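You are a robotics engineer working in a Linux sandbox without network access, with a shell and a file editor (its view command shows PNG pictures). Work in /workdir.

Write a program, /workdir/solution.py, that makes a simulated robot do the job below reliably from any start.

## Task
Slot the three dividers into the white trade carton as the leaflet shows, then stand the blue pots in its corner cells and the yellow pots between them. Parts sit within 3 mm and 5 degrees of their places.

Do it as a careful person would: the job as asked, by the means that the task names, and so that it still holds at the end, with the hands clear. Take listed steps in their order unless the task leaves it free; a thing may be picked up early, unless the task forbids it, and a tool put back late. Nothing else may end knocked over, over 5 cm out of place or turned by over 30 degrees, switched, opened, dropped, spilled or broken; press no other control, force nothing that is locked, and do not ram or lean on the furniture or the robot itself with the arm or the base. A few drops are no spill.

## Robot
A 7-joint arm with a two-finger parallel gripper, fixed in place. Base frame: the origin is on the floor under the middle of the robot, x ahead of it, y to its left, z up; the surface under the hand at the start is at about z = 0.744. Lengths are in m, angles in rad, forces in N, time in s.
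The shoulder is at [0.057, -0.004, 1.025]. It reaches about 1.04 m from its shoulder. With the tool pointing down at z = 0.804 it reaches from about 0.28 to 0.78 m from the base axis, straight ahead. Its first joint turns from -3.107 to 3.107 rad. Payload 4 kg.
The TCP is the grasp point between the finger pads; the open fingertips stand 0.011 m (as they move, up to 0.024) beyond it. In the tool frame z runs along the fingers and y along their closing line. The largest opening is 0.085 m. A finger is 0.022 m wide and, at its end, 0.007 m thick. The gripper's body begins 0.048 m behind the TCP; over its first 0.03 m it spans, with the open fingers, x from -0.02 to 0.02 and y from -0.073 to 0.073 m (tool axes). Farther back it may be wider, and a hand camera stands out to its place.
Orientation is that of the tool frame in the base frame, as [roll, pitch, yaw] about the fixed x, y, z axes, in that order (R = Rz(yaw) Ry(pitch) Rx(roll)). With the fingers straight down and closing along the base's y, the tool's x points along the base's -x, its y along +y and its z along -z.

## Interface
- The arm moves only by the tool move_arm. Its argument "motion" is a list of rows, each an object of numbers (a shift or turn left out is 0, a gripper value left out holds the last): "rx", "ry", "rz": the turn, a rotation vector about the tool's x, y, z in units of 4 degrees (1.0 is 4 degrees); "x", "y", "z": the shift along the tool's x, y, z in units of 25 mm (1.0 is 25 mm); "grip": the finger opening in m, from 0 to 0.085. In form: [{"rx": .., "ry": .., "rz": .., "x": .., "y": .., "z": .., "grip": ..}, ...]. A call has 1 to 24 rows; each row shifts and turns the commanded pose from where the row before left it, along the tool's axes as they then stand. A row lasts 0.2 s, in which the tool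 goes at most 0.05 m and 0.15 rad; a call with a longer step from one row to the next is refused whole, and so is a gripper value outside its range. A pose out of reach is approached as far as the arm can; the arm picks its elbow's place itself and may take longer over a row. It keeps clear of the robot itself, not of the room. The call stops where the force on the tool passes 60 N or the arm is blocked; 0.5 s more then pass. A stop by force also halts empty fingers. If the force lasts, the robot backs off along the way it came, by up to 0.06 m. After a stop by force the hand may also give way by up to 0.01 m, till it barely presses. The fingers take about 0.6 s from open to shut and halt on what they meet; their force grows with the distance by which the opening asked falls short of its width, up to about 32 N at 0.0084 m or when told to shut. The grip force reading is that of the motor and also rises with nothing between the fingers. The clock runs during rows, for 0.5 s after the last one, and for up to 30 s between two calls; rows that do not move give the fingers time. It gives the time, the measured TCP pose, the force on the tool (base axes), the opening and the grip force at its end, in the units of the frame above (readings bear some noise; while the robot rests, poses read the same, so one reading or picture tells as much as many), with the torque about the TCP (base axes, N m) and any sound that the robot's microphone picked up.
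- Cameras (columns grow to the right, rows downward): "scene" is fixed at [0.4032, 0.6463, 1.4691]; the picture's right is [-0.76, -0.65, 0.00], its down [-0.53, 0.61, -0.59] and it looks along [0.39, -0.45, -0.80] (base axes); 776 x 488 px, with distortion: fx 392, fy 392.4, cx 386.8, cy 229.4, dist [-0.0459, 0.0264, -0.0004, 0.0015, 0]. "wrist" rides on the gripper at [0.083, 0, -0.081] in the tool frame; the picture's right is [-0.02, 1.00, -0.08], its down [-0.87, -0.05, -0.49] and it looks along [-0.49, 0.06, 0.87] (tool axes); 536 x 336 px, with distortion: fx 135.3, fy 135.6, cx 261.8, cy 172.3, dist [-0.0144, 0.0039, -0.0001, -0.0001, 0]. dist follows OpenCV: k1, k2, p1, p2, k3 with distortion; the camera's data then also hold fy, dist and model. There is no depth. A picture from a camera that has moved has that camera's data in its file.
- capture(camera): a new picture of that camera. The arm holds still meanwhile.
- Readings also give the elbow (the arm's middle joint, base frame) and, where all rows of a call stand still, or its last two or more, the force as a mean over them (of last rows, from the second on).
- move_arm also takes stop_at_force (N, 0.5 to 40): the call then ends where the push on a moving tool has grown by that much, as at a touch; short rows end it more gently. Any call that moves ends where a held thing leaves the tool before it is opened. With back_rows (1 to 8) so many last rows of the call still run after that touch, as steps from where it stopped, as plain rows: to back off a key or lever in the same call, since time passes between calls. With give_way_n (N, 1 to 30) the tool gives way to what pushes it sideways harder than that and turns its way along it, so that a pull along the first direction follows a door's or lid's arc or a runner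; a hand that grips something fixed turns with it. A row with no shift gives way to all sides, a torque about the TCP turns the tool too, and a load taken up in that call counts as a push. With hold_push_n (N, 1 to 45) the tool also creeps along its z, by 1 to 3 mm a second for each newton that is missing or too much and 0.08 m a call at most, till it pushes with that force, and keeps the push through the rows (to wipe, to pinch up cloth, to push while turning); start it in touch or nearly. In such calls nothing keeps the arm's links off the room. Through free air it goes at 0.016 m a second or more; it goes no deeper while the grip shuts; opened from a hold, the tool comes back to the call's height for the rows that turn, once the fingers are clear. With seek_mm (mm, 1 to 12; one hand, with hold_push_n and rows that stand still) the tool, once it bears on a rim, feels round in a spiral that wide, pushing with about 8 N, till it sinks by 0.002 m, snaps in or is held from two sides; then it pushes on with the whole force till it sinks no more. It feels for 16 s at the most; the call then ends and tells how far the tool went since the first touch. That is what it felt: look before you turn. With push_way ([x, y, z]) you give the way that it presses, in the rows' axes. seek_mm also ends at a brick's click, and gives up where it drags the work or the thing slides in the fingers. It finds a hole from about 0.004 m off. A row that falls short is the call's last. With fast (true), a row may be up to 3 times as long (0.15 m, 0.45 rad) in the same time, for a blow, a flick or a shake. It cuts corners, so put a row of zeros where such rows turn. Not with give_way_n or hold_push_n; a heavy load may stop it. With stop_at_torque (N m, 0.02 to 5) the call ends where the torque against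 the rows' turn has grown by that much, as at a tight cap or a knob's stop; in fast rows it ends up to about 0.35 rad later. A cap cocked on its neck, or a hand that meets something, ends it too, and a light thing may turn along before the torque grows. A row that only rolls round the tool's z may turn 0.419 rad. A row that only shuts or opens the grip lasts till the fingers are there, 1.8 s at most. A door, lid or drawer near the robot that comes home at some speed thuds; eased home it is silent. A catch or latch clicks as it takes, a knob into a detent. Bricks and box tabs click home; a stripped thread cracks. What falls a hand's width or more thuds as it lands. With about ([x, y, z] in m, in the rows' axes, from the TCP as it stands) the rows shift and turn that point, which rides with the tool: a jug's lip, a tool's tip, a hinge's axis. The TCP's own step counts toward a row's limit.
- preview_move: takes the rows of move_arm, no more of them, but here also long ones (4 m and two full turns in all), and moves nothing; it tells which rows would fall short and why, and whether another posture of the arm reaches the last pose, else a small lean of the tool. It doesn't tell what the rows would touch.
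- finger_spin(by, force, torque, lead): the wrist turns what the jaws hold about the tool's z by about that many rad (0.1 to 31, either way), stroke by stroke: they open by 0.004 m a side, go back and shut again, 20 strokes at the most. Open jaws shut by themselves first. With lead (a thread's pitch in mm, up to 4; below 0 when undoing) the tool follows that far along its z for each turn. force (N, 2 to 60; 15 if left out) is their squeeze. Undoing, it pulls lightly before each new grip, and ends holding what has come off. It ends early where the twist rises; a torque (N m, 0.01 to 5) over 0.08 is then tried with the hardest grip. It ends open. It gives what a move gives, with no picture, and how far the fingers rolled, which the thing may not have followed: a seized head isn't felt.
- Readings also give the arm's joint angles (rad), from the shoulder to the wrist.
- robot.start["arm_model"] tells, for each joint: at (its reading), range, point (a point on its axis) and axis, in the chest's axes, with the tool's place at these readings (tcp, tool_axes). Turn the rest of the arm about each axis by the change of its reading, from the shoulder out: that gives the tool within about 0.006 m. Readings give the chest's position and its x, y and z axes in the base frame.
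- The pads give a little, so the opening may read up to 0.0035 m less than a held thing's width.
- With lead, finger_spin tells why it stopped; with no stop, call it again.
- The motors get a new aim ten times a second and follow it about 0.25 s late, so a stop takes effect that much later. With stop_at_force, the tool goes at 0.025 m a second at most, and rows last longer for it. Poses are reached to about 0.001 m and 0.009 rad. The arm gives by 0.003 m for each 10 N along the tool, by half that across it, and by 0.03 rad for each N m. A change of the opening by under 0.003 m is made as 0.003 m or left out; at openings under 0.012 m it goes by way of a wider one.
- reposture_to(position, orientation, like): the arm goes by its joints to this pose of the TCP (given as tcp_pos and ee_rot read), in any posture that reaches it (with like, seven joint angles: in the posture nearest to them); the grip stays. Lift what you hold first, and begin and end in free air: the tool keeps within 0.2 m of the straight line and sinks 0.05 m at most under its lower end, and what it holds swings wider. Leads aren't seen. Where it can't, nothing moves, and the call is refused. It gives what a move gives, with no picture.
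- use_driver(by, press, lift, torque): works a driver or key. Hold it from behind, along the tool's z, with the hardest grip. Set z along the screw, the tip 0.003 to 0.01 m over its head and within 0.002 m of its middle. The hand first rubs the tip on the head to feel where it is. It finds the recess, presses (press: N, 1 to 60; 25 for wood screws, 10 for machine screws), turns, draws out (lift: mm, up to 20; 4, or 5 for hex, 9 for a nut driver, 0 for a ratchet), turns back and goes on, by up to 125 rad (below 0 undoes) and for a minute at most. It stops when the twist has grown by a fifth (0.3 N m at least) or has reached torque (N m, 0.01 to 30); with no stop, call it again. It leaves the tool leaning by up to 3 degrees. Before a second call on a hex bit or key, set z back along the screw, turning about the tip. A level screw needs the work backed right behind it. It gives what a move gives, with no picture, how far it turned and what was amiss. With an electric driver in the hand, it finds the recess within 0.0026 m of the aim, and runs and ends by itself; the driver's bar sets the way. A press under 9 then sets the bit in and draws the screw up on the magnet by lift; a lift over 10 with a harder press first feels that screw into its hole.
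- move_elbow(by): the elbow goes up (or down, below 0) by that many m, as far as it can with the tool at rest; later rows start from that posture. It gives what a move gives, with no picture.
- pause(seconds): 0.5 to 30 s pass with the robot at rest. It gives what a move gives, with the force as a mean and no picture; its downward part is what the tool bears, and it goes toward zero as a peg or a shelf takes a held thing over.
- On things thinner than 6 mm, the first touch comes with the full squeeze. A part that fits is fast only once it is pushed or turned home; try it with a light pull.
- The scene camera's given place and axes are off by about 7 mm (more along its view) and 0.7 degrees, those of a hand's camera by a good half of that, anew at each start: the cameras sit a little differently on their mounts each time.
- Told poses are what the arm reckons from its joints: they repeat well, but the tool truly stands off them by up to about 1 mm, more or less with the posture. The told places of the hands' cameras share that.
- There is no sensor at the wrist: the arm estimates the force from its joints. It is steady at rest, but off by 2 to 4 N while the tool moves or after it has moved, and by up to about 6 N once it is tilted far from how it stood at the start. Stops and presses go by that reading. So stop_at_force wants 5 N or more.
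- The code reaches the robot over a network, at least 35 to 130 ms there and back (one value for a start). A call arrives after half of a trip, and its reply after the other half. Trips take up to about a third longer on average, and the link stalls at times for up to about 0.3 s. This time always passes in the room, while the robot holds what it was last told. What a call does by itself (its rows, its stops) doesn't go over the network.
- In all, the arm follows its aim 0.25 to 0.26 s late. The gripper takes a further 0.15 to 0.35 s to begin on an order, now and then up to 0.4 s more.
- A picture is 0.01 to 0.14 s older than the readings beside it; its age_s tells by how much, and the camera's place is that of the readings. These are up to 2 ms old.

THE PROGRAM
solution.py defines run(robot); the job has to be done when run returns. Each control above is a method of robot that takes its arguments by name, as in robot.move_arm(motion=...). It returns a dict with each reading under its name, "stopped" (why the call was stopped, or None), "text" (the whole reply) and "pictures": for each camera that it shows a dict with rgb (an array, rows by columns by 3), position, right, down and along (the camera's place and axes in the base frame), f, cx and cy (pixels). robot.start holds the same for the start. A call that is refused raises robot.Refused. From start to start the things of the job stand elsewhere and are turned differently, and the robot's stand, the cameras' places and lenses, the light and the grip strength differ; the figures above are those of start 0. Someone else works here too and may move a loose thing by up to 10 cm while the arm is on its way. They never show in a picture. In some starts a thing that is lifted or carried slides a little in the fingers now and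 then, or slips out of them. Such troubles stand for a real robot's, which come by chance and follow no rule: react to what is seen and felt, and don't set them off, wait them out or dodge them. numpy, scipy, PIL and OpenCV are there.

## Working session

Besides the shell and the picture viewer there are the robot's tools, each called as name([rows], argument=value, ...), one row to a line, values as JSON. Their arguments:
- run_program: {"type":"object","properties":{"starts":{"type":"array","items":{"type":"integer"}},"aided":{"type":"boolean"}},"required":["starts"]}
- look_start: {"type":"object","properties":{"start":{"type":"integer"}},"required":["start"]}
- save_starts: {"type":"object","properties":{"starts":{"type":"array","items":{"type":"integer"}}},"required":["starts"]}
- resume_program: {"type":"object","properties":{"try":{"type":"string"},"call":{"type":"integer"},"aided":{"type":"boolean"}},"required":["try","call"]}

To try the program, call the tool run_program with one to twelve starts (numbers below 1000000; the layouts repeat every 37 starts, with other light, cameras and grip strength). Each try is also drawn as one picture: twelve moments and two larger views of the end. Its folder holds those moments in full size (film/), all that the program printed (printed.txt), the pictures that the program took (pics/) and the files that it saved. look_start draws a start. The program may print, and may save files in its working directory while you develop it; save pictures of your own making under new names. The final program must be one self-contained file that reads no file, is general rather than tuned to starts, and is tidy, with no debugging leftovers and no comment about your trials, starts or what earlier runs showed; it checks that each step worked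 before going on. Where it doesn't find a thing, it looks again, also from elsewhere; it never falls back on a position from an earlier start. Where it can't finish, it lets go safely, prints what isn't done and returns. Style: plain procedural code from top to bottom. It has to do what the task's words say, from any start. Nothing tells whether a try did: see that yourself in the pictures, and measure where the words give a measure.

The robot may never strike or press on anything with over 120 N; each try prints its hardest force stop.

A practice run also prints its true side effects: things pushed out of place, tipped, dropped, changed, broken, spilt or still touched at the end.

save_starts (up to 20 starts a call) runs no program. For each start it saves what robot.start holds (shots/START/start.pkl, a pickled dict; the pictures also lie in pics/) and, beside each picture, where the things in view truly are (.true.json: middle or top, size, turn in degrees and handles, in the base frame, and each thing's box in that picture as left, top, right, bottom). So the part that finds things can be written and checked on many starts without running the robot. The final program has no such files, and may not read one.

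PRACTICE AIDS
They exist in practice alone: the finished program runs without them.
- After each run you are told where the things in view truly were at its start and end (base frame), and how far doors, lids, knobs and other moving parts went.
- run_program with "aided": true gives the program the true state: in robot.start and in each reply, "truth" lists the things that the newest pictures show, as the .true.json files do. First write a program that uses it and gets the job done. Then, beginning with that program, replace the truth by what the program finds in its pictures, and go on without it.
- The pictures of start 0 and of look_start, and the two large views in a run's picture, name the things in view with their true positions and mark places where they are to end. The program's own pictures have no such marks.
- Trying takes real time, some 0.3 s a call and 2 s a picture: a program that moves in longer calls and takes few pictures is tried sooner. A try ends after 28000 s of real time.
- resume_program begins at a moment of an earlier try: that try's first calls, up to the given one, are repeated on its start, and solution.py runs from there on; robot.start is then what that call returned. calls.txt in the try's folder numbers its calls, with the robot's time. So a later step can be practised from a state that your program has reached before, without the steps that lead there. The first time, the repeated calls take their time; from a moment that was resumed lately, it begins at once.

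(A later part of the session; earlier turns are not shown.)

run_program(starts=[1011,1012,1013,1014,1015,1016,1017,1018,1019,1020,1021,1022])

```text
start 1011: the program ran to its end; ended at 1231 s after 589 calls; force stops 0; side effects: none; picture: runs/025_start1011/film.png
truly, at the start (base frame, m): white trade carton middle [0.63, 0.055, 0.766], turned -138.0 degrees; long divider middle [0.654, 0.288, 0.77], turned 80.0 degrees; short divider middle [0.616, 0.295, 0.77], turned 80.0 degrees; short divider middle [0.577, 0.302, 0.77], turned 80.0 degrees; blue tab pot middle [0.42, -0.071, 0.779], turned -158.0 degrees; blue tab pot middle [0.485, -0.161, 0.779], turned 53.0 degrees; blue tab pot middle [0.47, -0.242, 0.779], turned 128.0 degrees; blue tab pot middle [0.397, -0.141, 0.779], turned -62.0 degrees; yellow sleeve pot middle [0.49, -0.099, 0.779], turned 64.0 degrees; yellow sleeve pot middle [0.39, -0.223, 0.779], turned -120.0 degrees; divider block middle [0.616, 0.295, 0.747], turned -100.0 degrees
truly, at the end (base frame, m): white trade carton middle [0.624, 0.057, 0.766], turned -138.0 degrees; long divider middle [0.623, 0.057, 0.767], turned 42.0 degrees; short divider middle [0.605, 0.04, 0.767], turned 133.0 degrees; short divider middle [0.643, 0.075, 0.767], turned 132.0 degrees; blue tab pot middle [0.567, 0.042, 0.779], turned -125.0 degrees; blue tab pot middle [0.68, 0.073, 0.779], turned 11.0 degrees; blue tab pot middle [0.645, 0.112, 0.779], turned 101.0 degrees; blue tab pot middle [0.603, 0.004, 0.779], turned -104.0 degrees; yellow sleeve pot middle [0.641, 0.037, 0.779], turned 99.0 degrees; yellow sleeve pot middle [0.605, 0.077, 0.779], turned -153.0 degrees; divider block middle [0.614, 0.296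, 0.747], turned -99.0 degrees; grey pot tray middle [0.441, -0.157, 0.744], turned -103.0 degrees; trade pack leaflet middle [0.811, -0.121, 0.87], turned -103.0 degrees
truly, parts that move: bag sealer arm turns from 0 (shut) to 108 (open) degrees: 108 at the start, 108 to 108 on the way, 108 at the end

start 1012: the program ran to its end; ended at 732 s after 426 calls; force stops 0; side effects: none; picture: runs/025_start1012/film.png
truly, at the start (base frame, m): white trade carton middle [0.647, 0.296, 0.761], turned -69.0 degrees; long divider middle [0.623, 0.508, 0.766], turned 89.0 degrees; short divider middle [0.584, 0.509, 0.766], turned 89.0 degrees; short divider middle [0.546, 0.509, 0.766], turned 89.0 degrees; blue tab pot middle [0.547, 0.123, 0.775], turned -87.0 degrees; blue tab pot middle [0.633, 0.049, 0.775], turned -134.0 degrees; blue tab pot middle [0.653, -0.035, 0.775], turned -101.0 degrees; blue tab pot middle [0.561, 0.048, 0.775], turned 159.0 degrees; yellow sleeve pot middle [0.639, 0.139, 0.775], turned -53.0 degrees; yellow sleeve pot middle [0.563, -0.039, 0.775], turned 161.0 degrees
truly, at the end (base frame, m): white trade carton middle [0.642, 0.29, 0.761], turned -70.0 degrees; long divider middle [0.642, 0.289, 0.762], turned 110.0 degrees; short divider middle [0.652, 0.265, 0.762], turned 20.0 degrees; short divider middle [0.634, 0.313, 0.762], turned 23.0 degrees; blue tab pot middle [0.636, 0.232, 0.775], turned -101.0 degrees; blue tab pot middle [0.649, 0.346, 0.775], turned -145.0 degrees; blue tab pot middle [0.601, 0.329, 0.775], turned -100.0 degrees; blue tab pot middle [0.685, 0.251, 0.775], turned 165.0 degrees; yellow sleeve pot middle [0.667, 0.299, 0.775], turned -68.0 degrees; yellow sleeve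 pot middle [0.619, 0.281, 0.775], turned 166.0 degrees; grey pot tray middle [0.603, 0.049, 0.74], turned -82.0 degrees; trade pack leaflet middle [0.855, 0.23, 0.866], turned -75.0 degrees; green knob middle [0.524, -0.198, 0.751], turned 92.0 degrees; grid bar middle [0.653, -0.188, 0.754], turned -92.0 degrees

start 1013: the program ran to its end; ended at 659 s after 385 calls; force stops 0; side effects: none; picture: runs/025_start1013/film.png
truly, at the start (base frame, m): white trade carton middle [0.537, -0.024, 0.776], turned -101.0 degrees; long divider middle [0.675, 0.202, 0.781], turned 77.0 degrees; short divider middle [0.638, 0.21, 0.781], turned 77.0 degrees; short divider middle [0.601, 0.219, 0.781], turned 78.0 degrees; blue tab pot middle [0.475, -0.16, 0.79], turned 178.0 degrees; blue tab pot middle [0.517, -0.241, 0.79], turned -56.0 degrees; blue tab pot middle [0.504, -0.321, 0.79], turned -99.0 degrees; blue tab pot middle [0.458, -0.222, 0.79], turned 172.0 degrees; yellow sleeve pot middle [0.547, -0.174, 0.79], turned -19.0 degrees; yellow sleeve pot middle [0.425, -0.306, 0.79], turned 82.0 degrees; grey pot tray middle [0.488, -0.238, 0.755], turned -101.0 degrees; trade pack leaflet middle [0.762, -0.17, 0.881], turned -101.0 degrees
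truly, at the end (base frame, m): white trade carton middle [0.533, -0.026, 0.776], turned -101.0 degrees; long divider middle [0.533, -0.027, 0.777], turned 79.0 degrees; short divider middle [0.528, -0.052, 0.777], turned -12.0 degrees; short divider middle [0.538, -0.002, 0.777], turned -9.0 degrees; blue tab pot middle [0.519, 0.029, 0.79], turned 172.0 degrees; blue tab pot middle [0.499, -0.071, 0.79], turned -52.0 degrees; blue tab pot middle [0.547, -0.082, 0.79], turned -92.0 degrees; blue tab pot middle [0.568, 0.019, 0.79], turned 166.0 degrees; yellow sleeve pot middle [0.557, -0.032, 0.79], turned -41.0 degrees; yellow sleeve pot middle [0.508, -0.02, 0.79], turned 89.0 degrees; divider block middle [0.637, 0.211, 0.758], turned -103.0 degrees; new heater bar middle [0.618, 0.437, 0.769], turned -132.0 degrees; trade pack leaflet middle [0.762, -0.17, 0.881], turned -101.0 degrees
truly, parts that move: bag sealer arm turns from 0 (shut) to 108 (open) degrees: 108 at the start, 108 to 108 on the way, 108 at the end

start 1014: the program ran to its end; ended at 563 s after 352 calls; force stops 0; side effects: none; picture: runs/025_start1014/film.png
truly, at the start (base frame, m): white trade carton middle [0.629, 0.272, 0.762], turned -164.0 degrees; long divider middle [0.559, 0.45, 0.767], turned 91.0 degrees; short divider middle [0.52, 0.449, 0.767], turned 91.0 degrees; short divider middle [0.481, 0.448, 0.767], turned 91.0 degrees; blue tab pot middle [0.62, 0.065, 0.776], turned -178.0 degrees; blue tab pot middle [0.716, 0.006, 0.776], turned -86.0 degrees; blue tab pot middle [0.746, -0.064, 0.776], turned -47.0 degrees; blue tab pot middle [0.625, -0.012, 0.776], turned 27.0 degrees; yellow sleeve pot middle [0.686, 0.072, 0.776],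 turned -140.0 degrees; yellow sleeve pot middle [0.668, -0.086, 0.776], turned 89.0 degrees; green knob middle [0.489, -0.268, 0.752], turned 99.0 degrees; grid bar middle [0.637, -0.294, 0.754], turned -111.0 degrees; yellow clamp strip middle [0.547, -0.381, 0.754], turned -171.0 degrees; comb board middle [0.505, -0.361, 0.741], turned -81.0 degrees; black comb middle [0.471, -0.393, 0.75], turned -171.0 degrees; grid bar middle [0.675, -0.308, 0.754], turned -111.0 degrees
truly, at the end (base frame, m): white trade carton middle [0.63, 0.269, 0.762], turned -164.0 degrees; long divider middle [0.629, 0.269, 0.763], turned 16.0 degrees; short divider middle [0.605, 0.261, 0.763], turned 106.0 degrees; short divider middle [0.654, 0.276, 0.763], turned 106.0 degrees; blue tab pot middle [0.672, 0.308, 0.775], turned 174.0 degrees; blue tab pot middle [0.573, 0.279, 0.775], turned -95.0 degrees; blue tab pot middle [0.587, 0.229, 0.775], turned -45.0 degrees; blue tab pot middle [0.688, 0.26, 0.775], turned 28.0 degrees; yellow sleeve pot middle [0.637, 0.244, 0.775], turned -129.0 degrees; yellow sleeve pot middle [0.623, 0.294, 0.775], turned 90.0 degrees; grey pot tray middle [0.673, -0.005, 0.741], turned -70.0 degrees; trade pack leaflet middle [0.892, 0.151, 0.866], turned -78.0 degrees
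truly, parts that move: bag sealer arm turns from 0 (shut) to 108 (open) degrees: 108 at the start, 108 to 108 on the way, 108 at the end

start 1015: the program ran to its end; ended at 620 s after 366 calls; force stops 0; side effects: none; picture: runs/025_start1015/film.png
truly, at the start (base frame, m): white trade carton middle [0.542, 0.077, 0.773], turned -91.0 degrees; long divider middle [0.561, 0.266, 0.778], turned 65.0 degrees; short divider middle [0.528, 0.282, 0.778], turned 65.0 degrees; short divider middle [0.494, 0.298, 0.778], turned 65.0 degrees; blue tab pot middle [0.551, -0.083, 0.786], turned -159.0 degrees; blue tab pot middle [0.588, -0.175, 0.786], turned -50.0 degrees; blue tab pot middle [0.529, -0.242, 0.786], turned -146.0 degrees; blue tab pot middle [0.51, -0.151, 0.786], turned -133.0 degrees; yellow sleeve pot middle [0.603, -0.119, 0.786], turned 68.0 degrees; yellow sleeve pot middle [0.479, -0.207, 0.786], turned -127.0 degrees; green knob middle [0.315, -0.367, 0.764], turned 94.0 degrees; yellow clamp strip middle [0.361, -0.478, 0.766], turned -176.0 degrees; comb board middle [0.321, -0.455, 0.754], turned -86.0 degrees; grey pot tray middle [0.541, -0.16, 0.753], turned -120.0 degrees; grid bar middle [0.487, -0.462, 0.767], turned -110.0 degrees; black comb middle [0.284, -0.483, 0.763], turned -176.0 degrees
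truly, at the end (base frame, m): white trade carton middle [0.537, 0.085, 0.773], turned -91.0 degrees; long divider middle [0.537, 0.086, 0.774], turned 89.0 degrees; short divider middle [0.537, 0.062, 0.774], turned -2.0 degrees; short divider middle [0.538, 0.111, 0.774], turned -3.0 degrees; blue tab pot middle [0.513, 0.136, 0.786], turned -174.0 degrees; blue tab pot middle [0.511, 0.036, 0.786], turned -56.0 degrees; blue tab pot middle [0.561, 0.035, 0.786], turned -142.0 degrees; blue tab pot middle [0.563, 0.135, 0.786], turned -139.0 degrees; yellow sleeve pot middle [0.562, 0.085, 0.786], turned 102.0 degrees; yellow sleeve pot middle [0.513, 0.086, 0.786], turned -93.0 degrees; divider block middle [0.528, 0.282, 0.755], turned -115.0 degrees; trade pack leaflet middle [0.799, -0.078, 0.879], turned -100.0 degrees; grey pot tray middle [0.541, -0.16, 0.753], turned -120.0 degrees
truly, parts that move: bag sealer arm turns from 0 (shut) to 108 (open) degrees: 108 at the start, 108 to 108 on the way, 108 at the end

start 1016: the program ran to its end; ended at 578 s after 352 calls; force stops 0; side effects: none; picture: runs/025_start1016/film.png
truly, at the start (base frame, m): white trade carton middle [0.621, 0.086, 0.771], turned 53.0 degrees; long divider middle [0.702, 0.287, 0.776], turned 75.0 degrees; short divider middle [0.664, 0.297, 0.776], turned 75.0 degrees; short divider middle [0.625, 0.307, 0.776], turned 75.0 degrees; blue tab pot middle [0.545, -0.056, 0.785], turned -178.0 degrees; blue tab pot middle [0.587, -0.152, 0.785], turned 145.0 degrees; blue tab pot middle [0.567, -0.221, 0.785], turned 135.0 degrees; blue tab pot middle [0.52, -0.129, 0.785], turned 54.0 degrees; yellow sleeve pot middle [0.611, -0.058, 0.785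], turned 127.0 degrees; yellow sleeve pot middle [0.475, -0.203, 0.785], turned -178.0 degrees; green knob middle [0.372, -0.31, 0.761], turned 78.0 degrees; grey pot tray middle [0.546, -0.136, 0.75], turned -109.0 degrees; yellow clamp strip middle [0.384, -0.434, 0.764], turned 168.0 degrees; comb board middle [0.352, -0.4, 0.751], turned -102.0 degrees; grid bar middle [0.498, -0.476, 0.764], turned -93.0 degrees; grid bar middle [0.539, -0.478, 0.764], turned -93.0 degrees
truly, at the end (base frame, m): white trade carton middle [0.62, 0.093, 0.771], turned 53.0 degrees; long divider middle [0.62, 0.093, 0.772], turned 53.0 degrees; short divider middle [0.604, 0.071, 0.772], turned 143.0 degrees; short divider middle [0.636, 0.114, 0.772], turned 144.0 degrees; blue tab pot middle [0.631, 0.152, 0.785], turned -140.0 degrees; blue tab pot middle [0.569, 0.067, 0.785], turned 103.0 degrees; blue tab pot middle [0.673, 0.12, 0.785], turned 103.0 degrees; blue tab pot middle [0.61, 0.037, 0.785], turned 22.0 degrees; yellow sleeve pot middle [0.642, 0.078, 0.785], turned 85.0 degrees; yellow sleeve pot middle [0.6, 0.11, 0.785], turned 151.0 degrees; divider block middle [0.664, 0.297, 0.752], turned -105.0 degrees; grey pot tray middle [0.546, -0.136, 0.75], turned -109.0 degrees
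truly, parts that move: bag sealer arm turns from 0 (shut) to 108 (open) degrees: 108 at the start, 108 to 108 on the way, 108 at the end

start 1017: the program ran to its end; ended at 595 s after 360 calls; force stops 0; side effects: none; picture: runs/025_start1017/film.png
truly, at the start (base frame, m): white trade carton middle [0.634, 0.184, 0.777], turned 177.0 degrees; long divider middle [0.561, 0.351, 0.782], turned 88.0 degrees; short divider middle [0.524, 0.352, 0.782], turned 88.0 degrees; short divider middle [0.486, 0.354, 0.782], turned 88.0 degrees; blue tab pot middle [0.625, 0.025, 0.79], turned 110.0 degrees; blue tab pot middle [0.714, -0.027, 0.79], turned -113.0 degrees; blue tab pot middle [0.729, -0.125, 0.79], turned -51.0 degrees; blue tab pot middle [0.622, -0.053, 0.79], turned -129.0 degrees; yellow sleeve pot middle [0.692, 0.032, 0.79], turned 147.0 degrees; yellow sleeve pot middle [0.643, -0.138, 0.79], turned -134.0 degrees; grey pot tray middle [0.675, -0.048, 0.757], turned -78.0 degrees; green knob middle [0.506, -0.275, 0.768], turned 93.0 degrees
truly, at the end (base frame, m): white trade carton middle [0.628, 0.18, 0.777], turned 177.0 degrees; long divider middle [0.629, 0.18, 0.778], turned 177.0 degrees; short divider middle [0.653, 0.178, 0.778], turned 87.0 degrees; short divider middle [0.604, 0.181, 0.778], turned 86.0 degrees; blue tab pot middle [0.675, 0.153, 0.79], turned 81.0 degrees; blue tab pot middle [0.579, 0.206, 0.79], turned -131.0 degrees; blue tab pot middle [0.577, 0.158, 0.79], turned -59.0 degrees; blue tab pot middle [0.68, 0.203, 0.79], turned -146.0 degrees; yellow sleeve pot middle [0.63, 0.204, 0.79], turned 139.0 degrees; yellow sleeve pot middle [0.626, 0.154, 0.79], turned -142.0 degrees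; divider block middle [0.523, 0.352, 0.759], turned -92.0 degrees; grey pot tray middle [0.675, -0.048, 0.757], turned -78.0 degrees; trade pack leaflet middle [0.904, 0.09, 0.882], turned -83.0 degrees

start 1018: the program ran to its end; ended at 724 s after 430 calls; force stops 0; side effects: none; picture: runs/025_start1018/film.png
truly, at the start (base frame, m): white trade carton middle [0.614, 0.212, 0.768], turned -24.0 degrees; long divider middle [0.676, 0.439, 0.773], turned 119.0 degrees; short divider middle [0.642, 0.42, 0.773], turned 119.0 degrees; short divider middle [0.608, 0.401, 0.773], turned 119.0 degrees; blue tab pot middle [0.631, 0.021, 0.781], turned -116.0 degrees; blue tab pot middle [0.704, -0.037, 0.781], turned -42.0 degrees; blue tab pot middle [0.715, -0.12, 0.781], turned -4.0 degrees; blue tab pot middle [0.624, -0.06, 0.781], turned 63.0 degrees; yellow sleeve pot middle [0.697, 0.024, 0.781], turned -2.0 degrees; yellow sleeve pot middle [0.633, -0.138, 0.781], turned -133.0 degrees; divider block middle [0.642, 0.42, 0.749], turned -61.0 degrees
truly, at the end (base frame, m): white trade carton middle [0.608, 0.21, 0.768], turned -24.0 degrees; long divider middle [0.608, 0.21, 0.769], turned 156.0 degrees; short divider middle [0.631, 0.2, 0.769], turned 67.0 degrees; short divider middle [0.584, 0.221, 0.769], turned 64.0 degrees; blue tab pot middle [0.666, 0.212, 0.781], turned -76.0 degrees; blue tab pot middle [0.572, 0.255, 0.781], turned -81.0 degrees; blue tab pot middle [0.551, 0.208, 0.781], turned -44.0 degrees; blue tab pot middle [0.643, 0.166, 0.781], turned 24.0 degrees; yellow sleeve pot middle [0.619, 0.235, 0.781], turned -31.0 degrees; yellow sleeve pot middle [0.598, 0.186, 0.781], turned -163.0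 degrees; grey pot tray middle [0.669, -0.051, 0.747], turned -85.0 degrees; divider block middle [0.642, 0.421, 0.749], turned -61.0 degrees
truly, parts that move: bag sealer arm turns from 0 (shut) to 108 (open) degrees: 108 at the start, 108 to 108 on the way, 108 at the end

start 1019: the program ran to its end; ended at 564 s after 351 calls; force stops 0; side effects: none; picture: runs/025_start1019/film.png
truly, at the start (base frame, m): white trade carton middle [0.557, 0.234, 0.759], turned -96.0 degrees; long divider middle [0.393, 0.375, 0.764], turned 116.0 degrees; short divider middle [0.358, 0.358, 0.764], turned 116.0 degrees; short divider middle [0.324, 0.341, 0.764], turned 116.0 degrees; blue tab pot middle [0.446, 0.044, 0.773], turned -13.0 degrees; blue tab pot middle [0.525, -0.012, 0.773], turned -40.0 degrees; blue tab pot middle [0.534, -0.101, 0.773], turned 42.0 degrees; blue tab pot middle [0.43, -0.028, 0.773], turned -81.0 degrees; yellow sleeve pot middle [0.502, 0.058, 0.773], turned -33.0 degrees; yellow sleeve pot middle [0.457, -0.112, 0.773], turned 151.0 degrees; divider block middle [0.358, 0.358, 0.741], turned -64.0 degrees; new heater bar middle [0.424, 0.653, 0.751], turned -71.0 degrees; spares board middle [0.415, 0.68, 0.74], turned -71.0 degrees; new cover middle [0.406, 0.707, 0.748], turned -71.0 degrees
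truly, at the end (base frame, m): white trade carton middle [0.554, 0.243, 0.759], turned -96.0 degrees; long divider middle [0.554, 0.242, 0.76], turned 84.0 degrees; short divider middle [0.551, 0.217, 0.76], turned 174.0 degrees; short divider middle [0.557, 0.268, 0.76], turned 173.0 degrees; blue tab pot middle [0.532, 0.297, 0.773], turned -43.0 degrees; blue tab pot middle [0.523, 0.195, 0.773], turned -60.0 degrees; blue tab pot middle [0.574, 0.19, 0.773], turned 31.0 degrees; blue tab pot middle [0.584, 0.292, 0.773], turned -102.0 degrees; yellow sleeve pot middle [0.579, 0.241, 0.773], turned -40.0 degrees; yellow sleeve pot middle [0.527, 0.246, 0.773], turned 141.0 degrees; grey pot tray middle [0.48, -0.025, 0.738], turned -82.0 degrees; trade pack leaflet middle [0.797, 0.175, 0.864], turned -75.0 degrees; divider block middle [0.358, 0.358, 0.741], turned -64.0 degrees

start 1020: the program ran to its end; ended at 559 s after 351 calls; force stops 0; side effects: none; picture: runs/025_start1020/film.png
truly, at the start (base frame, m): white trade carton middle [0.565, 0.203, 0.777], turned 169.0 degrees; long divider middle [0.578, 0.447, 0.782], turned 128.0 degrees; short divider middle [0.547, 0.424, 0.782], turned 128.0 degrees; short divider middle [0.517, 0.401, 0.782], turned 128.0 degrees; blue tab pot middle [0.522, 0.035, 0.79], turned -155.0 degrees; blue tab pot middle [0.569, -0.043, 0.79], turned -149.0 degrees; blue tab pot middle [0.559, -0.137, 0.79], turned 4.0 degrees; blue tab pot middle [0.511, -0.025, 0.79], turned 82.0 degrees; yellow sleeve pot middle [0.604, 0.033, 0.79], turned -59.0 degrees; yellow sleeve pot middle [0.508, -0.113, 0.79], turned -105.0 degrees; divider block middle [0.547, 0.424, 0.759], turned -52.0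 degrees; new heater bar middle [0.573, 0.601, 0.772], turned -94.0 degrees
truly, at the end (base frame, m): white trade carton middle [0.56, 0.199, 0.777], turned 169.0 degrees; long divider middle [0.56, 0.199, 0.778], turned 169.0 degrees; short divider middle [0.585, 0.194, 0.778], turned 79.0 degrees; short divider middle [0.536, 0.204, 0.778], turned 78.0 degrees; blue tab pot middle [0.505, 0.184, 0.79], turned 169.0 degrees; blue tab pot middle [0.605, 0.164, 0.79], turned -135.0 degrees; blue tab pot middle [0.615, 0.214, 0.79], turned -11.0 degrees; blue tab pot middle [0.516, 0.234, 0.79], turned 57.0 degrees; yellow sleeve pot middle [0.565, 0.224, 0.79], turned -93.0 degrees; yellow sleeve pot middle [0.556, 0.174, 0.79], turned -81.0 degrees; grey pot tray middle [0.544, -0.044, 0.756], turned -98.0 degrees; trade pack leaflet middle [0.842, 0.092, 0.882], turned -90.0 degrees; divider block middle [0.547, 0.424, 0.759], turned -52.0 degrees

start 1021: the program ran to its end; ended at 588 s after 344 calls; force stops 0; side effects: none; picture: runs/025_start1021/film.png
truly, at the start (base frame, m): white trade carton middle [0.587, 0.054, 0.765], turned -97.0 degrees; long divider middle [0.568, 0.248, 0.77], turned 104.0 degrees; short divider middle [0.531, 0.239, 0.77], turned 104.0 degrees; short divider middle [0.494, 0.229, 0.77], turned 104.0 degrees; blue tab pot middle [0.502, -0.11, 0.779], turned 146.0 degrees; blue tab pot middle [0.549, -0.223, 0.779], turned 146.0 degrees; blue tab pot middle [0.522, -0.284, 0.779], turned -143.0 degrees; blue tab pot middle [0.473, -0.164, 0.779], turned -128.0 degrees; yellow sleeve pot middle [0.581, -0.147, 0.779], turned -129.0 degrees; yellow sleeve pot middle [0.433, -0.231, 0.779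], turned -125.0 degrees; divider block middle [0.531, 0.239, 0.747], turned -76.0 degrees; new heater bar middle [0.586, 0.395, 0.759], turned -105.0 degrees
truly, at the end (base frame, m): white trade carton middle [0.584, 0.056, 0.765], turned -97.0 degrees; long divider middle [0.584, 0.056, 0.766], turned 83.0 degrees; short divider middle [0.581, 0.031, 0.766], turned -7.0 degrees; short divider middle [0.587, 0.081, 0.766], turned 172.0 degrees; blue tab pot middle [0.553, 0.009, 0.779], turned 134.0 degrees; blue tab pot middle [0.615, 0.103, 0.779], turned 145.0 degrees; blue tab pot middle [0.565, 0.11, 0.779], turned -135.0 degrees; blue tab pot middle [0.602, 0.004, 0.779], turned -130.0 degrees; yellow sleeve pot middle [0.609, 0.053, 0.779], turned -136.0 degrees; yellow sleeve pot middle [0.559, 0.06, 0.779], turned -117.0 degrees; divider block middle [0.53, 0.238, 0.747], turned -76.0 degrees; new heater bar middle [0.586, 0.395, 0.759], turned -105.0 degrees; spares board middle [0.594, 0.424, 0.747], turned -105.0 degrees; grey pot tray middle [0.51, -0.192, 0.745], turned -117.0 degrees; trade pack leaflet middle [0.815, -0.13, 0.87], turned -90.0 degrees
truly, parts that move: bag sealer arm turns from 0 (shut) to 108 (open) degrees: 108 at the start, 108 to 108 on the way, 108 at the end

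start 1022: the program ran to its end; ended at 679 s after 409 calls; force stops 0; side effects: none; picture: runs/025_start1022/film.png
truly, at the start (base frame, m): white trade carton middle [0.615, 0.229, 0.764], turned -79.0 degrees; long divider middle [0.515, 0.473, 0.768], turned 86.0 degrees; short divider middle [0.478, 0.475, 0.768], turned 86.0 degrees; short divider middle [0.441, 0.478, 0.768], turned 86.0 degrees; blue tab pot middle [0.621, 0.071, 0.777], turned 119.0 degrees; blue tab pot middle [0.696, 0.001, 0.777], turned 165.0 degrees; blue tab pot middle [0.702, -0.065, 0.777], turned 44.0 degrees; blue tab pot middle [0.623, -0.013, 0.777], turned 12.0 degrees; yellow sleeve pot middle [0.68, 0.076, 0.777], turned -50.0 degrees; yellow sleeve pot middle [0.62, -0.078, 0.777], turned -65.0 degrees; green knob middle [0.434, -0.228, 0.756], turned 97.0 degrees; yellow clamp strip middle [0.486, -0.337, 0.76], turned -173.0 degrees; comb board middle [0.445, -0.317, 0.746], turned -83.0 degrees; black comb middle [0.41, -0.346, 0.755], turned -173.0 degrees; grid bar middle [0.578, -0.362, 0.759], turned -90.0 degrees; grey pot tray middle [0.662, 0.004, 0.744], turned -83.0 degrees
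truly, at the end (base frame, m): white trade carton middle [0.611, 0.23, 0.764], turned -79.0 degrees; long divider middle [0.611, 0.229, 0.765], turned 101.0 degrees; short divider middle [0.616, 0.205, 0.765], turned 10.0 degrees; short divider middle [0.606, 0.254, 0.765], turned 11.0 degrees; blue tab pot middle [0.597, 0.177, 0.777], turned 110.0 degrees; blue tab pot middle [0.625, 0.283, 0.777], turned 156.0 degrees; blue tab pot middle [0.578, 0.274, 0.777], turned 41.0 degrees; blue tab pot middle [0.646, 0.187, 0.777], turned 4.0 degrees; yellow sleeve pot middle [0.636, 0.235, 0.777], turned -29.0 degrees; yellow sleeve pot middle [0.587, 0.225, 0.777], turned -69.0 degrees; grey pot tray middle [0.662, 0.003, 0.744], turned -83.0 degrees; trade pack leaflet middle [0.86, 0.116, 0.87], turned -88.0 degrees
truly, parts that move: bag sealer arm turns from 0 (shut) to 108 (open) degrees: 108 at the start, 108 to 108 on the way, 108 at the end
```

```bash
cd /workdir && md5sum solution.py && wc solution.py && ls runs | tail -20 && for d in runs/025_*; do echo "== $d"; cat $d/printed.txt | head -30; wc -l $d/calls.txt; done
```

```text
ca4366717f85476aeb9c81b937c487e6  solution.py
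 1498  9628 75415 solution.py
022_start34
023_start34
024_start49
024_start53
024_start57
024_start61
024_start65
024_start69
025_start1011
025_start1012
025_start1013
025_start1014
025_start1015
025_start1016
025_start1017
025_start1018
025_start1019
025_start1020
025_start1021
025_start1022
== runs/025_start1011
589 runs/025_start1011/calls.txt
== runs/025_start1012
426 runs/025_start1012/calls.txt
== runs/025_start1013
384 runs/025_start1013/calls.txt
== runs/025_start1014
352 runs/025_start1014/calls.txt
== runs/025_start1015
366 runs/025_start1015/calls.txt
== runs/025_start1016
352 runs/025_start1016/calls.txt
== runs/025_start1017
360 runs/025_start1017/calls.txt
== runs/025_start1018
430 runs/025_start1018/calls.txt
== runs/025_start1019
351 runs/025_start1019/calls.txt
== runs/025_start1020
351 runs/025_start1020/calls.txt
== runs/025_start1021
344 runs/025_start1021/calls.txt
== runs/025_start1022
409 runs/025_start1022/calls.txt
```

```bash
cd /workdir && ls dev && ls runs/025_start1011 && sed -n 1,200p solution.py
```

```text
build.sh
c.png
ed.py
ev.py
ev2.py
ev3.py
full.py
geom.py
harness.py
lib.py
m1.png
mont.py
motion0.py
moved.py
p1_core.py
p2_find.py
p3_move.py
p4_task.py
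show.py
slips.py
states.pkl
t10.py
t11.py
t12.py
t13.py
t14.py
t15.py
t16.py
t17.py
t18.py
t19.py
t2.py
t20.py
t21.py
t22.py
t23.py
t24.py
t25.py
t26.py
t27.py
t28.py
t29.py
t3.py
t30.py
t31.py
t32.py
t33.py
t34.py
t35.py
t36.py
t37.py
t38.py
t39.py
t4.py
t40.py
t41.py
t42.py
t43.py
t44.py
t45.py
t46.py
t47.py
t48.py
t49.py
t5.py
t50.py
t6.py
t7.py
t8.py
t9.py
t_cal.py
tab.py
tr.py
util.py
x1.py
x2.py
x3.py
x4.py
x5.py
calls.txt
film
film.png
pics
printed.txt
solution.py
"""Packs the trade carton: three slotted dividers, then two yellow and four blue pots.

Everything is found by fitting edge models of the parts to the hand camera's pictures.
Poses are 4 x 4 matrices, lengths are in m, and sizes are those of a kit of scale 1.
"""
import functools
import itertools
from types import SimpleNamespace

import cv2
import numpy as np
from scipy.ndimage import gaussian_filter1d
from scipy.spatial.transform import Rotation

# The carton and the ribs that guide the long divider
CARTON = np.array([0.156, 0.105, 0.056])
CARD = 0.003
RIM = 0.0028
FLOOR = 0.004
DEPTH = CARTON[2] - FLOOR
CELL = 0.051
RIB = np.array([0.0055, 0.0053, 0.054])
RIB_GAP = 0.004

# The dividers, named by number, and the grooved block in which they come
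DIVIDERS = {0: "long", 1: "first short", 2: "second short"}
LENGTHS = (0.1483, 0.0972, 0.0972)
DIVIDER_HEIGHT = 0.05
SLOT_WIDTH = 0.0032
SLOT_MOUTH = 0.007
BLOCK = np.array([0.1733, 0.106, 0.0193])
GROOVE_PITCH = 0.0385
GROOVE_WIDTH = 0.004
GROOVE_FLOOR = 0.0075

# The pots, named by their cell's place along and across the carton
POT_COLOURS = {(u, v): "blue" if u else "yellow" for u in (0, -1, 1) for v in (-0.5, 0.5)}
WHOLE_POT = "whole pot"
POT_RADIUS = 0.0212
BODY_RADIUS = 0.0205
POT_HEIGHT = 0.075
POT_MIDDLE = np.array([0, 0, POT_HEIGHT / 2])
POT_PLAY = 0.0033
LABEL_FOOT = 0.037
LID = [(0.011 * np.cos(angle), 0.011 * np.sin(angle), POT_HEIGHT) for angle in np.arange(8) * np.pi / 4]
TRAY_FLOOR = 0.004

# The robot and its grips
UP = np.array([0.0, 0.0, 1.0])
SHOULDER = np.array([0.06, 0.0, 1.025])
HAND_LENGTH = 0.3095
ARM_REACH = 0.729
CAMERA_AND_WRIST = np.array([[(0.02, -0.035, -0.13), (0.11, 0.035, -0.06)],
                             [(-0.048, -0.048, -0.36), (0.048, 0.048, -0.08)]])
HOME = [0.52, 0.12, 1.05]
HOME_JOINTS = [-0.25, 0.55, -0.9, 1.35, 0.4, 1.4, 2.5]
NOMINAL_TABLE = 0.744
TRAVEL_HEIGHT = 0.19
WIDE_OPEN = 0.085
PINCH = 0.013
PINCH_DEPTHS = (0.017, 0.012, 0.012)
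GRIP_PLACES = np.array([0, -0.25, 0.25, -0.45, 0.45, -0.485, 0.485])

# Spreads: how far a pose may be off in a fit, as three shifts and three turns in its own axes
GROOVE_PLAY = [0.001, 0.0005, 0, 0.02, 0, 0.005]
SLOT_PLAY = [0.0005, 0.0005, 0.001, 0.01, 0.003, 0.05]
GRIP_PLAY = [0.0007, 0.0003, 0.0025, 0.003, 0.003, 0.004]
TUMBLE = [0.004, 0.004, 0.004, 0.15, 0.06, 0.06]
NUDGE = [0.003, 0.003, 0, 0, 0, 0.03]
SLIDE = [0.003, 0.003, 0.0005, 0, 0, 0]
ARM_JITTER = np.array([0.0004, 0.0004, 0.0004, 0.001, 0.001, 0.001])

# Picture work; MIX turns red, green and blue into brightness and two colour contrasts
MIX = np.array([[0.58, 0.58, 0.58], [1.4, 0, -1.4], [0.8, -1.6, 0.8]])
MAP_STEP = 0.002
MAP_BORDER = 56
TRUST = 3.0


# ---------------------------------------------------------------- geometry

def frame(shift=(0, 0, 0), turn=(0, 0, 0)):
    pose = np.eye(4)
    pose[:3, :3] = cv2.Rodrigues(np.array(turn, float))[0]
    pose[:3, 3] = shift
    return pose


def standing(x, y, z, yaw=0.0):
    return frame((x, y, z), (0, 0, yaw))


def raised(pose, height):
    return frame(UP * height) @ pose


def backed(tool, distance):
    return tool @ frame(-UP * distance)


def leaned(pose, angle, height=0.0):
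    """Turns a part about a line along its x axis, at a height over its origin."""
    return pose @ frame(UP * height, (angle, 0, 0)) @ frame(-UP * height)


def heading(direction):
    return np.arctan2(direction[1], direction[0])


def apply(pose, points):
    return np.asarray(points) @ pose[:3, :3].T + pose[:3, 3]


def scaled(pose, scale):
    return pose @ np.diag([scale, scale, scale, 1.0])


def angle_of(pose):
    return Rotation.from_matrix(pose[:3, :3]).magnitude()


def wrap(angle, lowest=-np.pi, period=2 * np.pi):
    return (angle - lowest) % period + lowest


def fingertip(opening):
    """How far the fingertips stand beyond the TCP."""
    return float(np.interp(opening, [0, 0.025, 0.045, 0.065, 0.085], [0.0243, 0.0237, 0.0215, 0.0175, 0.011]))


# ---------------------------------------------------------------- shapes
# A shape holds solid boxes, which hide what is behind them, and sample points on its edges.
# An edge row is: point, tangent, the normals of its two faces, the widths of those faces, and its polarity:
# 1 where what lies beyond the edge is less blue than the part, -1 where it is bluer, 0 where that is not known.

def box_edges(low, high, step=0.003):
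    low, high, axes, rows = np.array(low), np.array(high), np.eye(3), []
    size = high - low
    for along, a, b in ((0, 2, 1), (1, 2, 0), (2, 0, 1)):
        count = max(1, int(round(size[along] / step)) - 1)
        for side_a, side_b, k in itertools.product((-1, 1), (-1, 1), range(count)):
            point = (low + high + axes[a] * size * side_a + axes[b] * size * side_b) / 2
            point[along] = low[along] + size[along] * (k + 1) / (count + 1)
            rows.append([*point, *axes[along], *axes[a] * side_a, *axes[b] * side_b, size[b], size[a], 0])
    return np.array(rows)


def carton_shape():
    x, y, z = CARTON * [0.5, 0.5, 1]
    outer = box_edges((-x, -y, 0), (x, y, z))
    outer[outer[:, 8] > 0, 12] = CARD
    inner = box_edges((RIM - x, RIM - y, FLOOR), (x - RIM, y - RIM, z))
    inner = inner[inner[:, 8] > 0]
    inner[:, 9:12] *= -1
    inner[:, 12] = CARD
    outer[:, 14] = inner[:, 14] = 1
    boxes, edges = [[(-x, -y, 0), (x, y, FLOOR)]], [outer, inner]
    for end in (-1, 1):
        boxes.append(np.sort([(end * x, -y, 0), (end * (x - CARD), y, z)], axis=0))
        boxes.append(np.sort([(-x, end * y, 0), (x, end * (y - CARD), z)], axis=0))
        for side in (-1, 1):
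            rib = np.sort([(end * (x - CARD), side * RIB_GAP / 2, FLOOR),
                           (end * (x - CARD - RIB[0]), side * (RIB_GAP / 2 + RIB[1]), RIB[2])], axis=0)
            boxes.append(rib)
            top, upright = box_edges(*rib, step=0.001), box_edges(*rib)
            edges += [top[top[:, 8] > 0], upright[upright[:, 5] > 0]]
    return {"boxes": np.array(boxes), "edges": np.vstack(edges)}


def block_shape():
    box = [BLOCK * [-0.5, -0.5, 0], BLOCK * [0.5, 0.5, 1]]
    edges = [box_edges(*box)]
    for index, length in enumerate(LENGTHS):
        middle = GROOVE_PITCH * (1 - index)
        groove = box_edges((-length / 2, middle - GROOVE_WIDTH / 2, GROOVE_FLOOR),
                           (length / 2, middle + GROOVE_WIDTH / 2, BLOCK[2]))
        groove = groove[(groove[:, 8] > 0) & (groove[:, 3] > 0)]
        groove[:, 9:12] *= -1
        groove[:, 14] = 1
        edges.append(groove)
    return {"boxes": np.array([box]), "edges": np.vstack(edges)}


def divider_shape(index):
    """The origin is the middle of the lower edge. The long divider is slotted from above, a short one from below."""
    half = LENGTHS[index] / 2
    box = [(-half, -CARD / 2, 0), (half, CARD / 2, DIVIDER_HEIGHT)]
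    edges = box_edges(*box)
    for middle, way in ((-CELL / 2, 1), (CELL / 2, 1)) if index == 0 else ((0.0, -1),):
        corners = [(middle - SLOT_WIDTH / 2, -CARD / 2, DIVIDER_HEIGHT / 2),
                   (middle + SLOT_WIDTH / 2, CARD / 2, DIVIDER_HEIGHT * (0.5 + 0.45 * way))]
        slot = box_edges(*np.sort(corners, axis=0), step=0.002)
        mouth = (edges[:, 8] == way) & (abs(edges[:, 0] - middle) < SLOT_MOUTH * 0.7)
        slot[:, 6:9] *= -1
        edges = np.vstack([edges[~mouth], slot[slot[:, 5] > 0]])
    return {"boxes": np.array([box]), "edges": edges}


def pot_shape(eye, whole=False):
    """The outline of a pot's lid, or of the whole pot, depends on the eye's place, given in the pot's frame."""
```

```bash
cd /workdir && cat > dev/chk.py <<'EOF'
import numpy as np, re, sys
def check(text):
    for line in text.strip().splitlines():
        name, rest = line.strip('- ').split(':')
        parts = [p.strip() for p in rest.split('|')]
        cx, cy, yaw = map(float, parts[0].split(','))
        pts = lambda s: [np.array(list(map(float, re.match(r'(-?\d+),(-?\d+)', q).groups()))) for q in s.split()]
        yaws = [float(q) for q in re.findall(r'\((-?\d+)\)', parts[2])]
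        L, S, B, Y = [pts(p) for p in parts[1:5]]
        a = np.radians(yaw); R = np.array([[np.cos(a), np.sin(a)], [-np.sin(a), np.cos(a)]])
        loc = lambda p: R @ (p - [cx, cy])
        allp = np.array([loc(p) for p in L + S + B + Y])
        nom = np.array([[0, 0]] + [[np.sign(p[0]) * 25.5, 0] for p in allp[1:3]] + [[np.sign(p[0]) * 51, np.sign(p[1]) * 25.5] for p in allp[3:7]] + [[0, np.sign(p[1]) * 25.5] for p in allp[7:]])
        known = {1011: 1.021, 1012: 1.002, 1013: .996, 1014: 1.015, 1017: .973, 1021: .991, 1022: .963}
        s = known.get(int(name), (allp * nom).sum() / (nom * nom).sum())
        off = np.linalg.norm(allp - s * nom, axis=1)
        print(name, 'scale %.3f' % s, 'off', np.round(off, 1), 'max %.1f' % off.max(), 'yaw', [round((y - yaw) % 180 - 90) for y in yaws], 'cells', len({tuple(n) for n in nom}))
if __name__ == '__main__':
    check(sys.stdin.read())
EOF
python dev/chk.py <<'EOF'
- 1011: 624,57,-138 | 623,57 | 605,40(133) 643,75(132) | 567,42 680,73 645,112 603,4 | 641,37 605,77
- 1012: 642,290,-70 | 642,289 | 652,265(20) 634,313(23) | 636,232 649,346 601,329 685,251 | 667,299 619,281
- 1013: 533,-26,-101 | 533,-27 | 528,-52(-12) 538,-2(-9) | 519,29 499,-71 547,-82 568,19 | 557,-32 508,-20
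- 1014: 630,269,-164 | 629,269 | 605,261(106) 654,276(106) | 672,308 573,279 587,229 688,260 | 637,244 623,294
- 1015: 537,85,-91 | 537,86 | 537,62(-2) 538,111(-3) | 513,136 511,36 561,35 563,135 | 562,85 513,86
- 1016: 620,93,53 | 620,93 | 604,71(143) 636,114(144) | 631,152 569,67 673,120 610,37 | 642,78 600,110
- 1017: 628,180,177 | 629,180 | 653,178(87) 604,181(86) | 675,153 579,206 577,158 680,203 | 630,204 626,154
- 1018: 608,210,-24 | 608,210 | 631,200(67) 584,221(64) | 666,212 572,255 551,208 643,166 | 619,235 598,186
- 1019: 554,243,-96 | 554,242 | 551,217(174) 557,268(173) | 532,297 523,195 574,190 584,292 | 579,241 527,246
- 1020: 560,199,169 | 560,199 | 585,194(79) 536,204(78) | 505,184 605,164 615,214 516,234 | 565,224 556,174
- 1021: 584,56,-97 | 584,56 | 581,31(-7) 587,81(172) | 553,9 615,103 565,110 602,4 | 609,53 559,60
- 1022: 611,230,-79 | 611,229 | 616,205(10) 606,254(11) | 597,177 625,283 578,274 646,187 | 636,235 587,225
EOF
head -5 runs/025_start1011/calls.txt | cut -c1-300; for s in 1011 1012 1013 1018 1022 1015 1017; do echo == $s; grep -n -i -E "thud|left the|stopp|slid" runs/025_start$s/calls.txt | cut -c1-200 | head -20; done
```

```text
1011 scale 1.021 off [1.  0.5 0.7 1.  0.5 0.9 1.2 0.8 1.7] max 1.7 yaw [1, 0] cells 9
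1012 scale 1.002 off [1.  1.6 1.3 1.4 0.9 0.6 1.5 1.  1. ] max 1.6 yaw [0, 3] cells 9
1013 scale 0.996 off [1.  1.1 0.9 1.3 0.6 1.8 0.4 1.5 1.2] max 1.8 yaw [-1, 2] cells 9
1014 scale 1.015 off [1.  0.9 0.9 0.6 0.6 0.9 2.  0.2 0.2] max 2.0 yaw [0, 0] cells 9
1015 scale 0.977 off [1.  2.  1.2 0.7 0.5 0.3 0.6 0.4 1.1] max 2.0 yaw [-1, -2] cells 9
1016 scale 1.027 off [0.  1.1 0.2 1.4 1.5 1.1 1.7 1.3 1.5] max 1.7 yaw [0, 1] cells 9
1017 scale 0.973 off [1.  0.7 0.8 1.3 1.6 0.2 1.4 1.  1.4] max 1.6 yaw [0, -1] cells 9
1018 scale 1.008 off [0.  0.7 0.8 0.8 0.8 0.7 1.5 1.6 0.7] max 1.6 yaw [1, -2] cells 9
1019 scale 1.008 off [1.  0.5 0.6 1.8 0.4 0.8 1.1 0.9 1.5] max 1.8 yaw [0, -1] cells 9
1020 scale 0.995 off [0.  0.2 0.9 0.4 0.4 0.4 1.1 0.2 0.8] max 1.1 yaw [0, -1] cells 9
1021 scale 0.991 off [0.  0.1 0.1 0.3 0.3 0.8 1.5 0.1 0.9] max 1.5 yaw [0, -1] cells 9
1022 scale 0.963 off [1.  0.9 0.3 0.7 0.7 0.7 1.6 0.9 0.3] max 1.6 yaw [-1, 0] cells 9
1 1.3 s move_arm
2 3.8 s move_arm
3 6.8 s reposture_to
4 7.6 s move_arm
5 9.2 s move_arm
== 1011
== 1012
== 1013
== 1018
== 1022
== 1015
== 1017
```

View /workdir/runs/025_start1011/film.png

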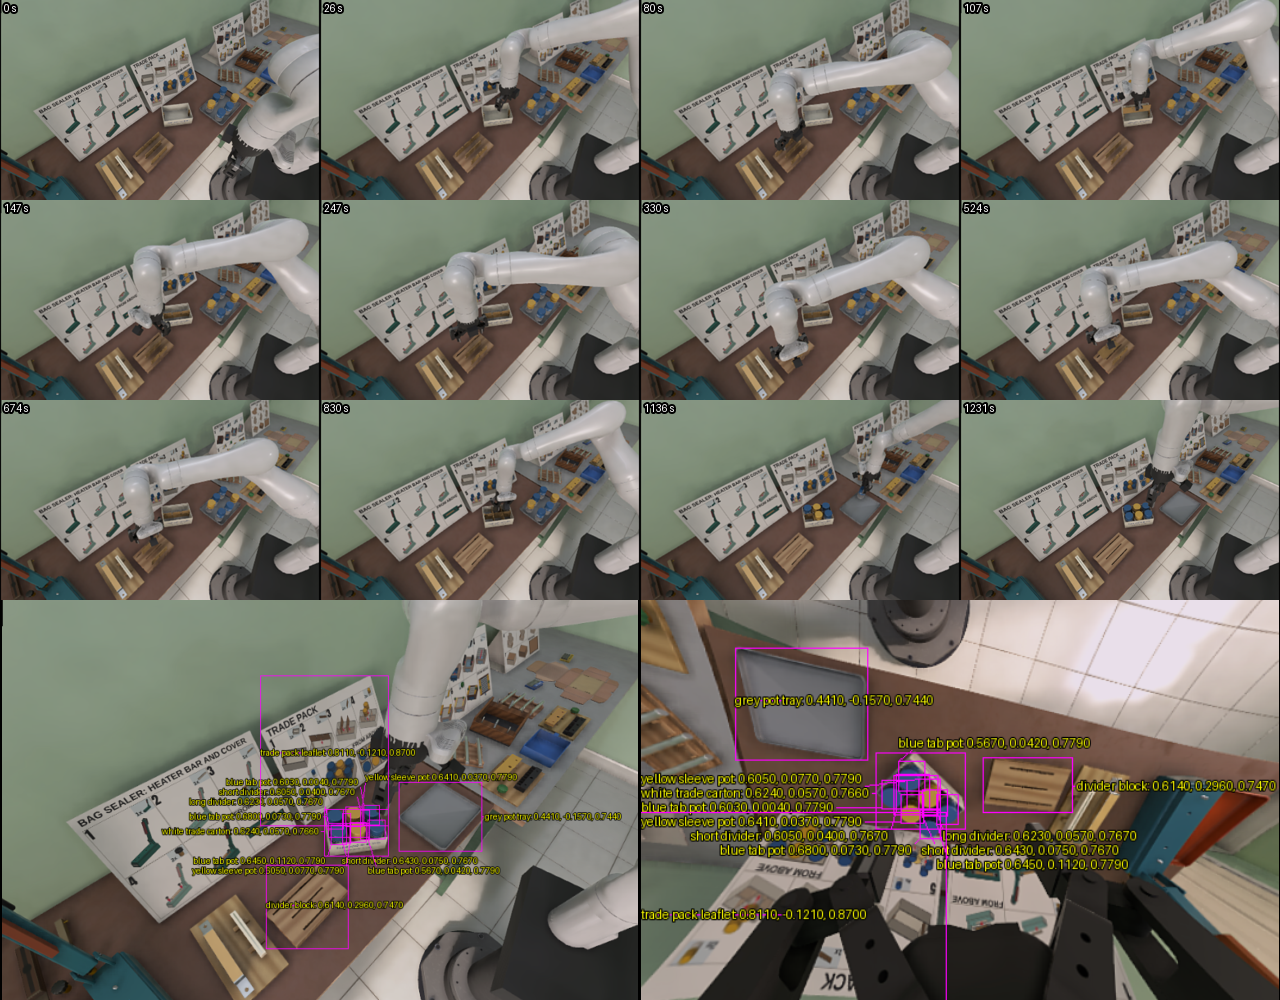

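```bash
cd /workdir && cat dev/mont.py; ls runs/025_start1011/pics | wc -l; ls runs/025_start1011/pics | head -20; ls runs/025_start1011/film; cat dev/slips.py | head -30
```

```text
import sys,cv2,numpy as np
out=sys.argv[1]; cols=int(sys.argv[2]); sc=float(sys.argv[3]); fs=sys.argv[4:]
ims=[cv2.imread(f) for f in fs]
ims=[cv2.resize(i,None,fx=sc,fy=sc,interpolation=cv2.INTER_AREA if sc<1 else cv2.INTER_CUBIC) for i in ims]
h=max(i.shape[0] for i in ims); w=max(i.shape[1] for i in ims)
rows=(len(ims)+cols-1)//cols
M=np.zeros((rows*h,cols*w,3),np.uint8)
for k,i in enumerate(ims):
    cv2.putText(i,'/'.join(fs[k].split('/')[-3:]),(4,12),0,0.4,(0,255,255),1)
    M[k//cols*h:k//cols*h+i.shape[0],k%cols*w:k%cols*w+i.shape[1]]=i
cv2.imwrite(out,M)
270
000_scene.json
000_scene.png
000_wrist.json
000_wrist.png
007_wrist.json
007_wrist.png
009_wrist.json
009_wrist.png
012_wrist.json
012_wrist.png
015_wrist.json
015_wrist.png
017_wrist.json
017_wrist.png
020_wrist.json
020_wrist.png
022_wrist.json
022_wrist.png
024_wrist.json
024_wrist.png
00_0s.png
01_26s.png
02_80s.png
03_107s.png
04_147s.png
05_247s.png
06_330s.png
07_524s.png
08_674s.png
09_830s.png
10_1136s.png
11_1231s.png
from lib import *
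for d in sorted(sum([glob.glob('runs/%s_*'%a) for a in sys.argv[1:]],[])):
    try: M=pickle.load(open(d+'/moves.pkl','rb'))
    except Exception: continue
    last=None
    for m in M:
        T=[t for t in m.get('truth') or [] if t['name'].split()[-1] in('divider','pot')]
        if not T: continue
        P=toolpose(m);t=min(T,key=lambda t:np.linalg.norm(t['centre']-apply(P,[0,0,.03])))
        rel=apply(np.linalg.inv(P),t['centre'])*1000
        if m['tag'].endswith(('grasp/set_grip','take_hold/set_grip')): last=(rel,t['tilt'],m['t'],P[:3,3],t['name']);continue
        if m['tag'].endswith('release/set_grip'): last=None
        if last is None: continue
        if m['stopped'] and 'left the tool' in m['stopped']:
            t=min([t for t in T if t['name']==last[4]],key=lambda t:np.linalg.norm((t['centre']-P[:3,3])[:2]))
            print(d[5:],m['n'],'OUT',last[4],m['tag'][-30:],'dt %.1f'%(m['t']-last[2]),np.round((P[:3,3]-last[3])*1000),'->',np.round((t['centre']-last[3])*1000),t['tilt']);last=None;continue
        if np.linalg.norm(rel-last[0])>2.6 and not any(k in m['tag'] for k in('thread','jiggle','level','sway','tip_in')) and not m['tag'].endswith('slot_divider/move'):
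            print(d[5:],m['n'],'slide',t['name'],m['tag'][-30:],'dt %.1f'%(m['t']-last[2]),np.round(rel-last[0],1),last[1],t['tilt'])
        last=(rel,t['tilt'],*last[2:])
```

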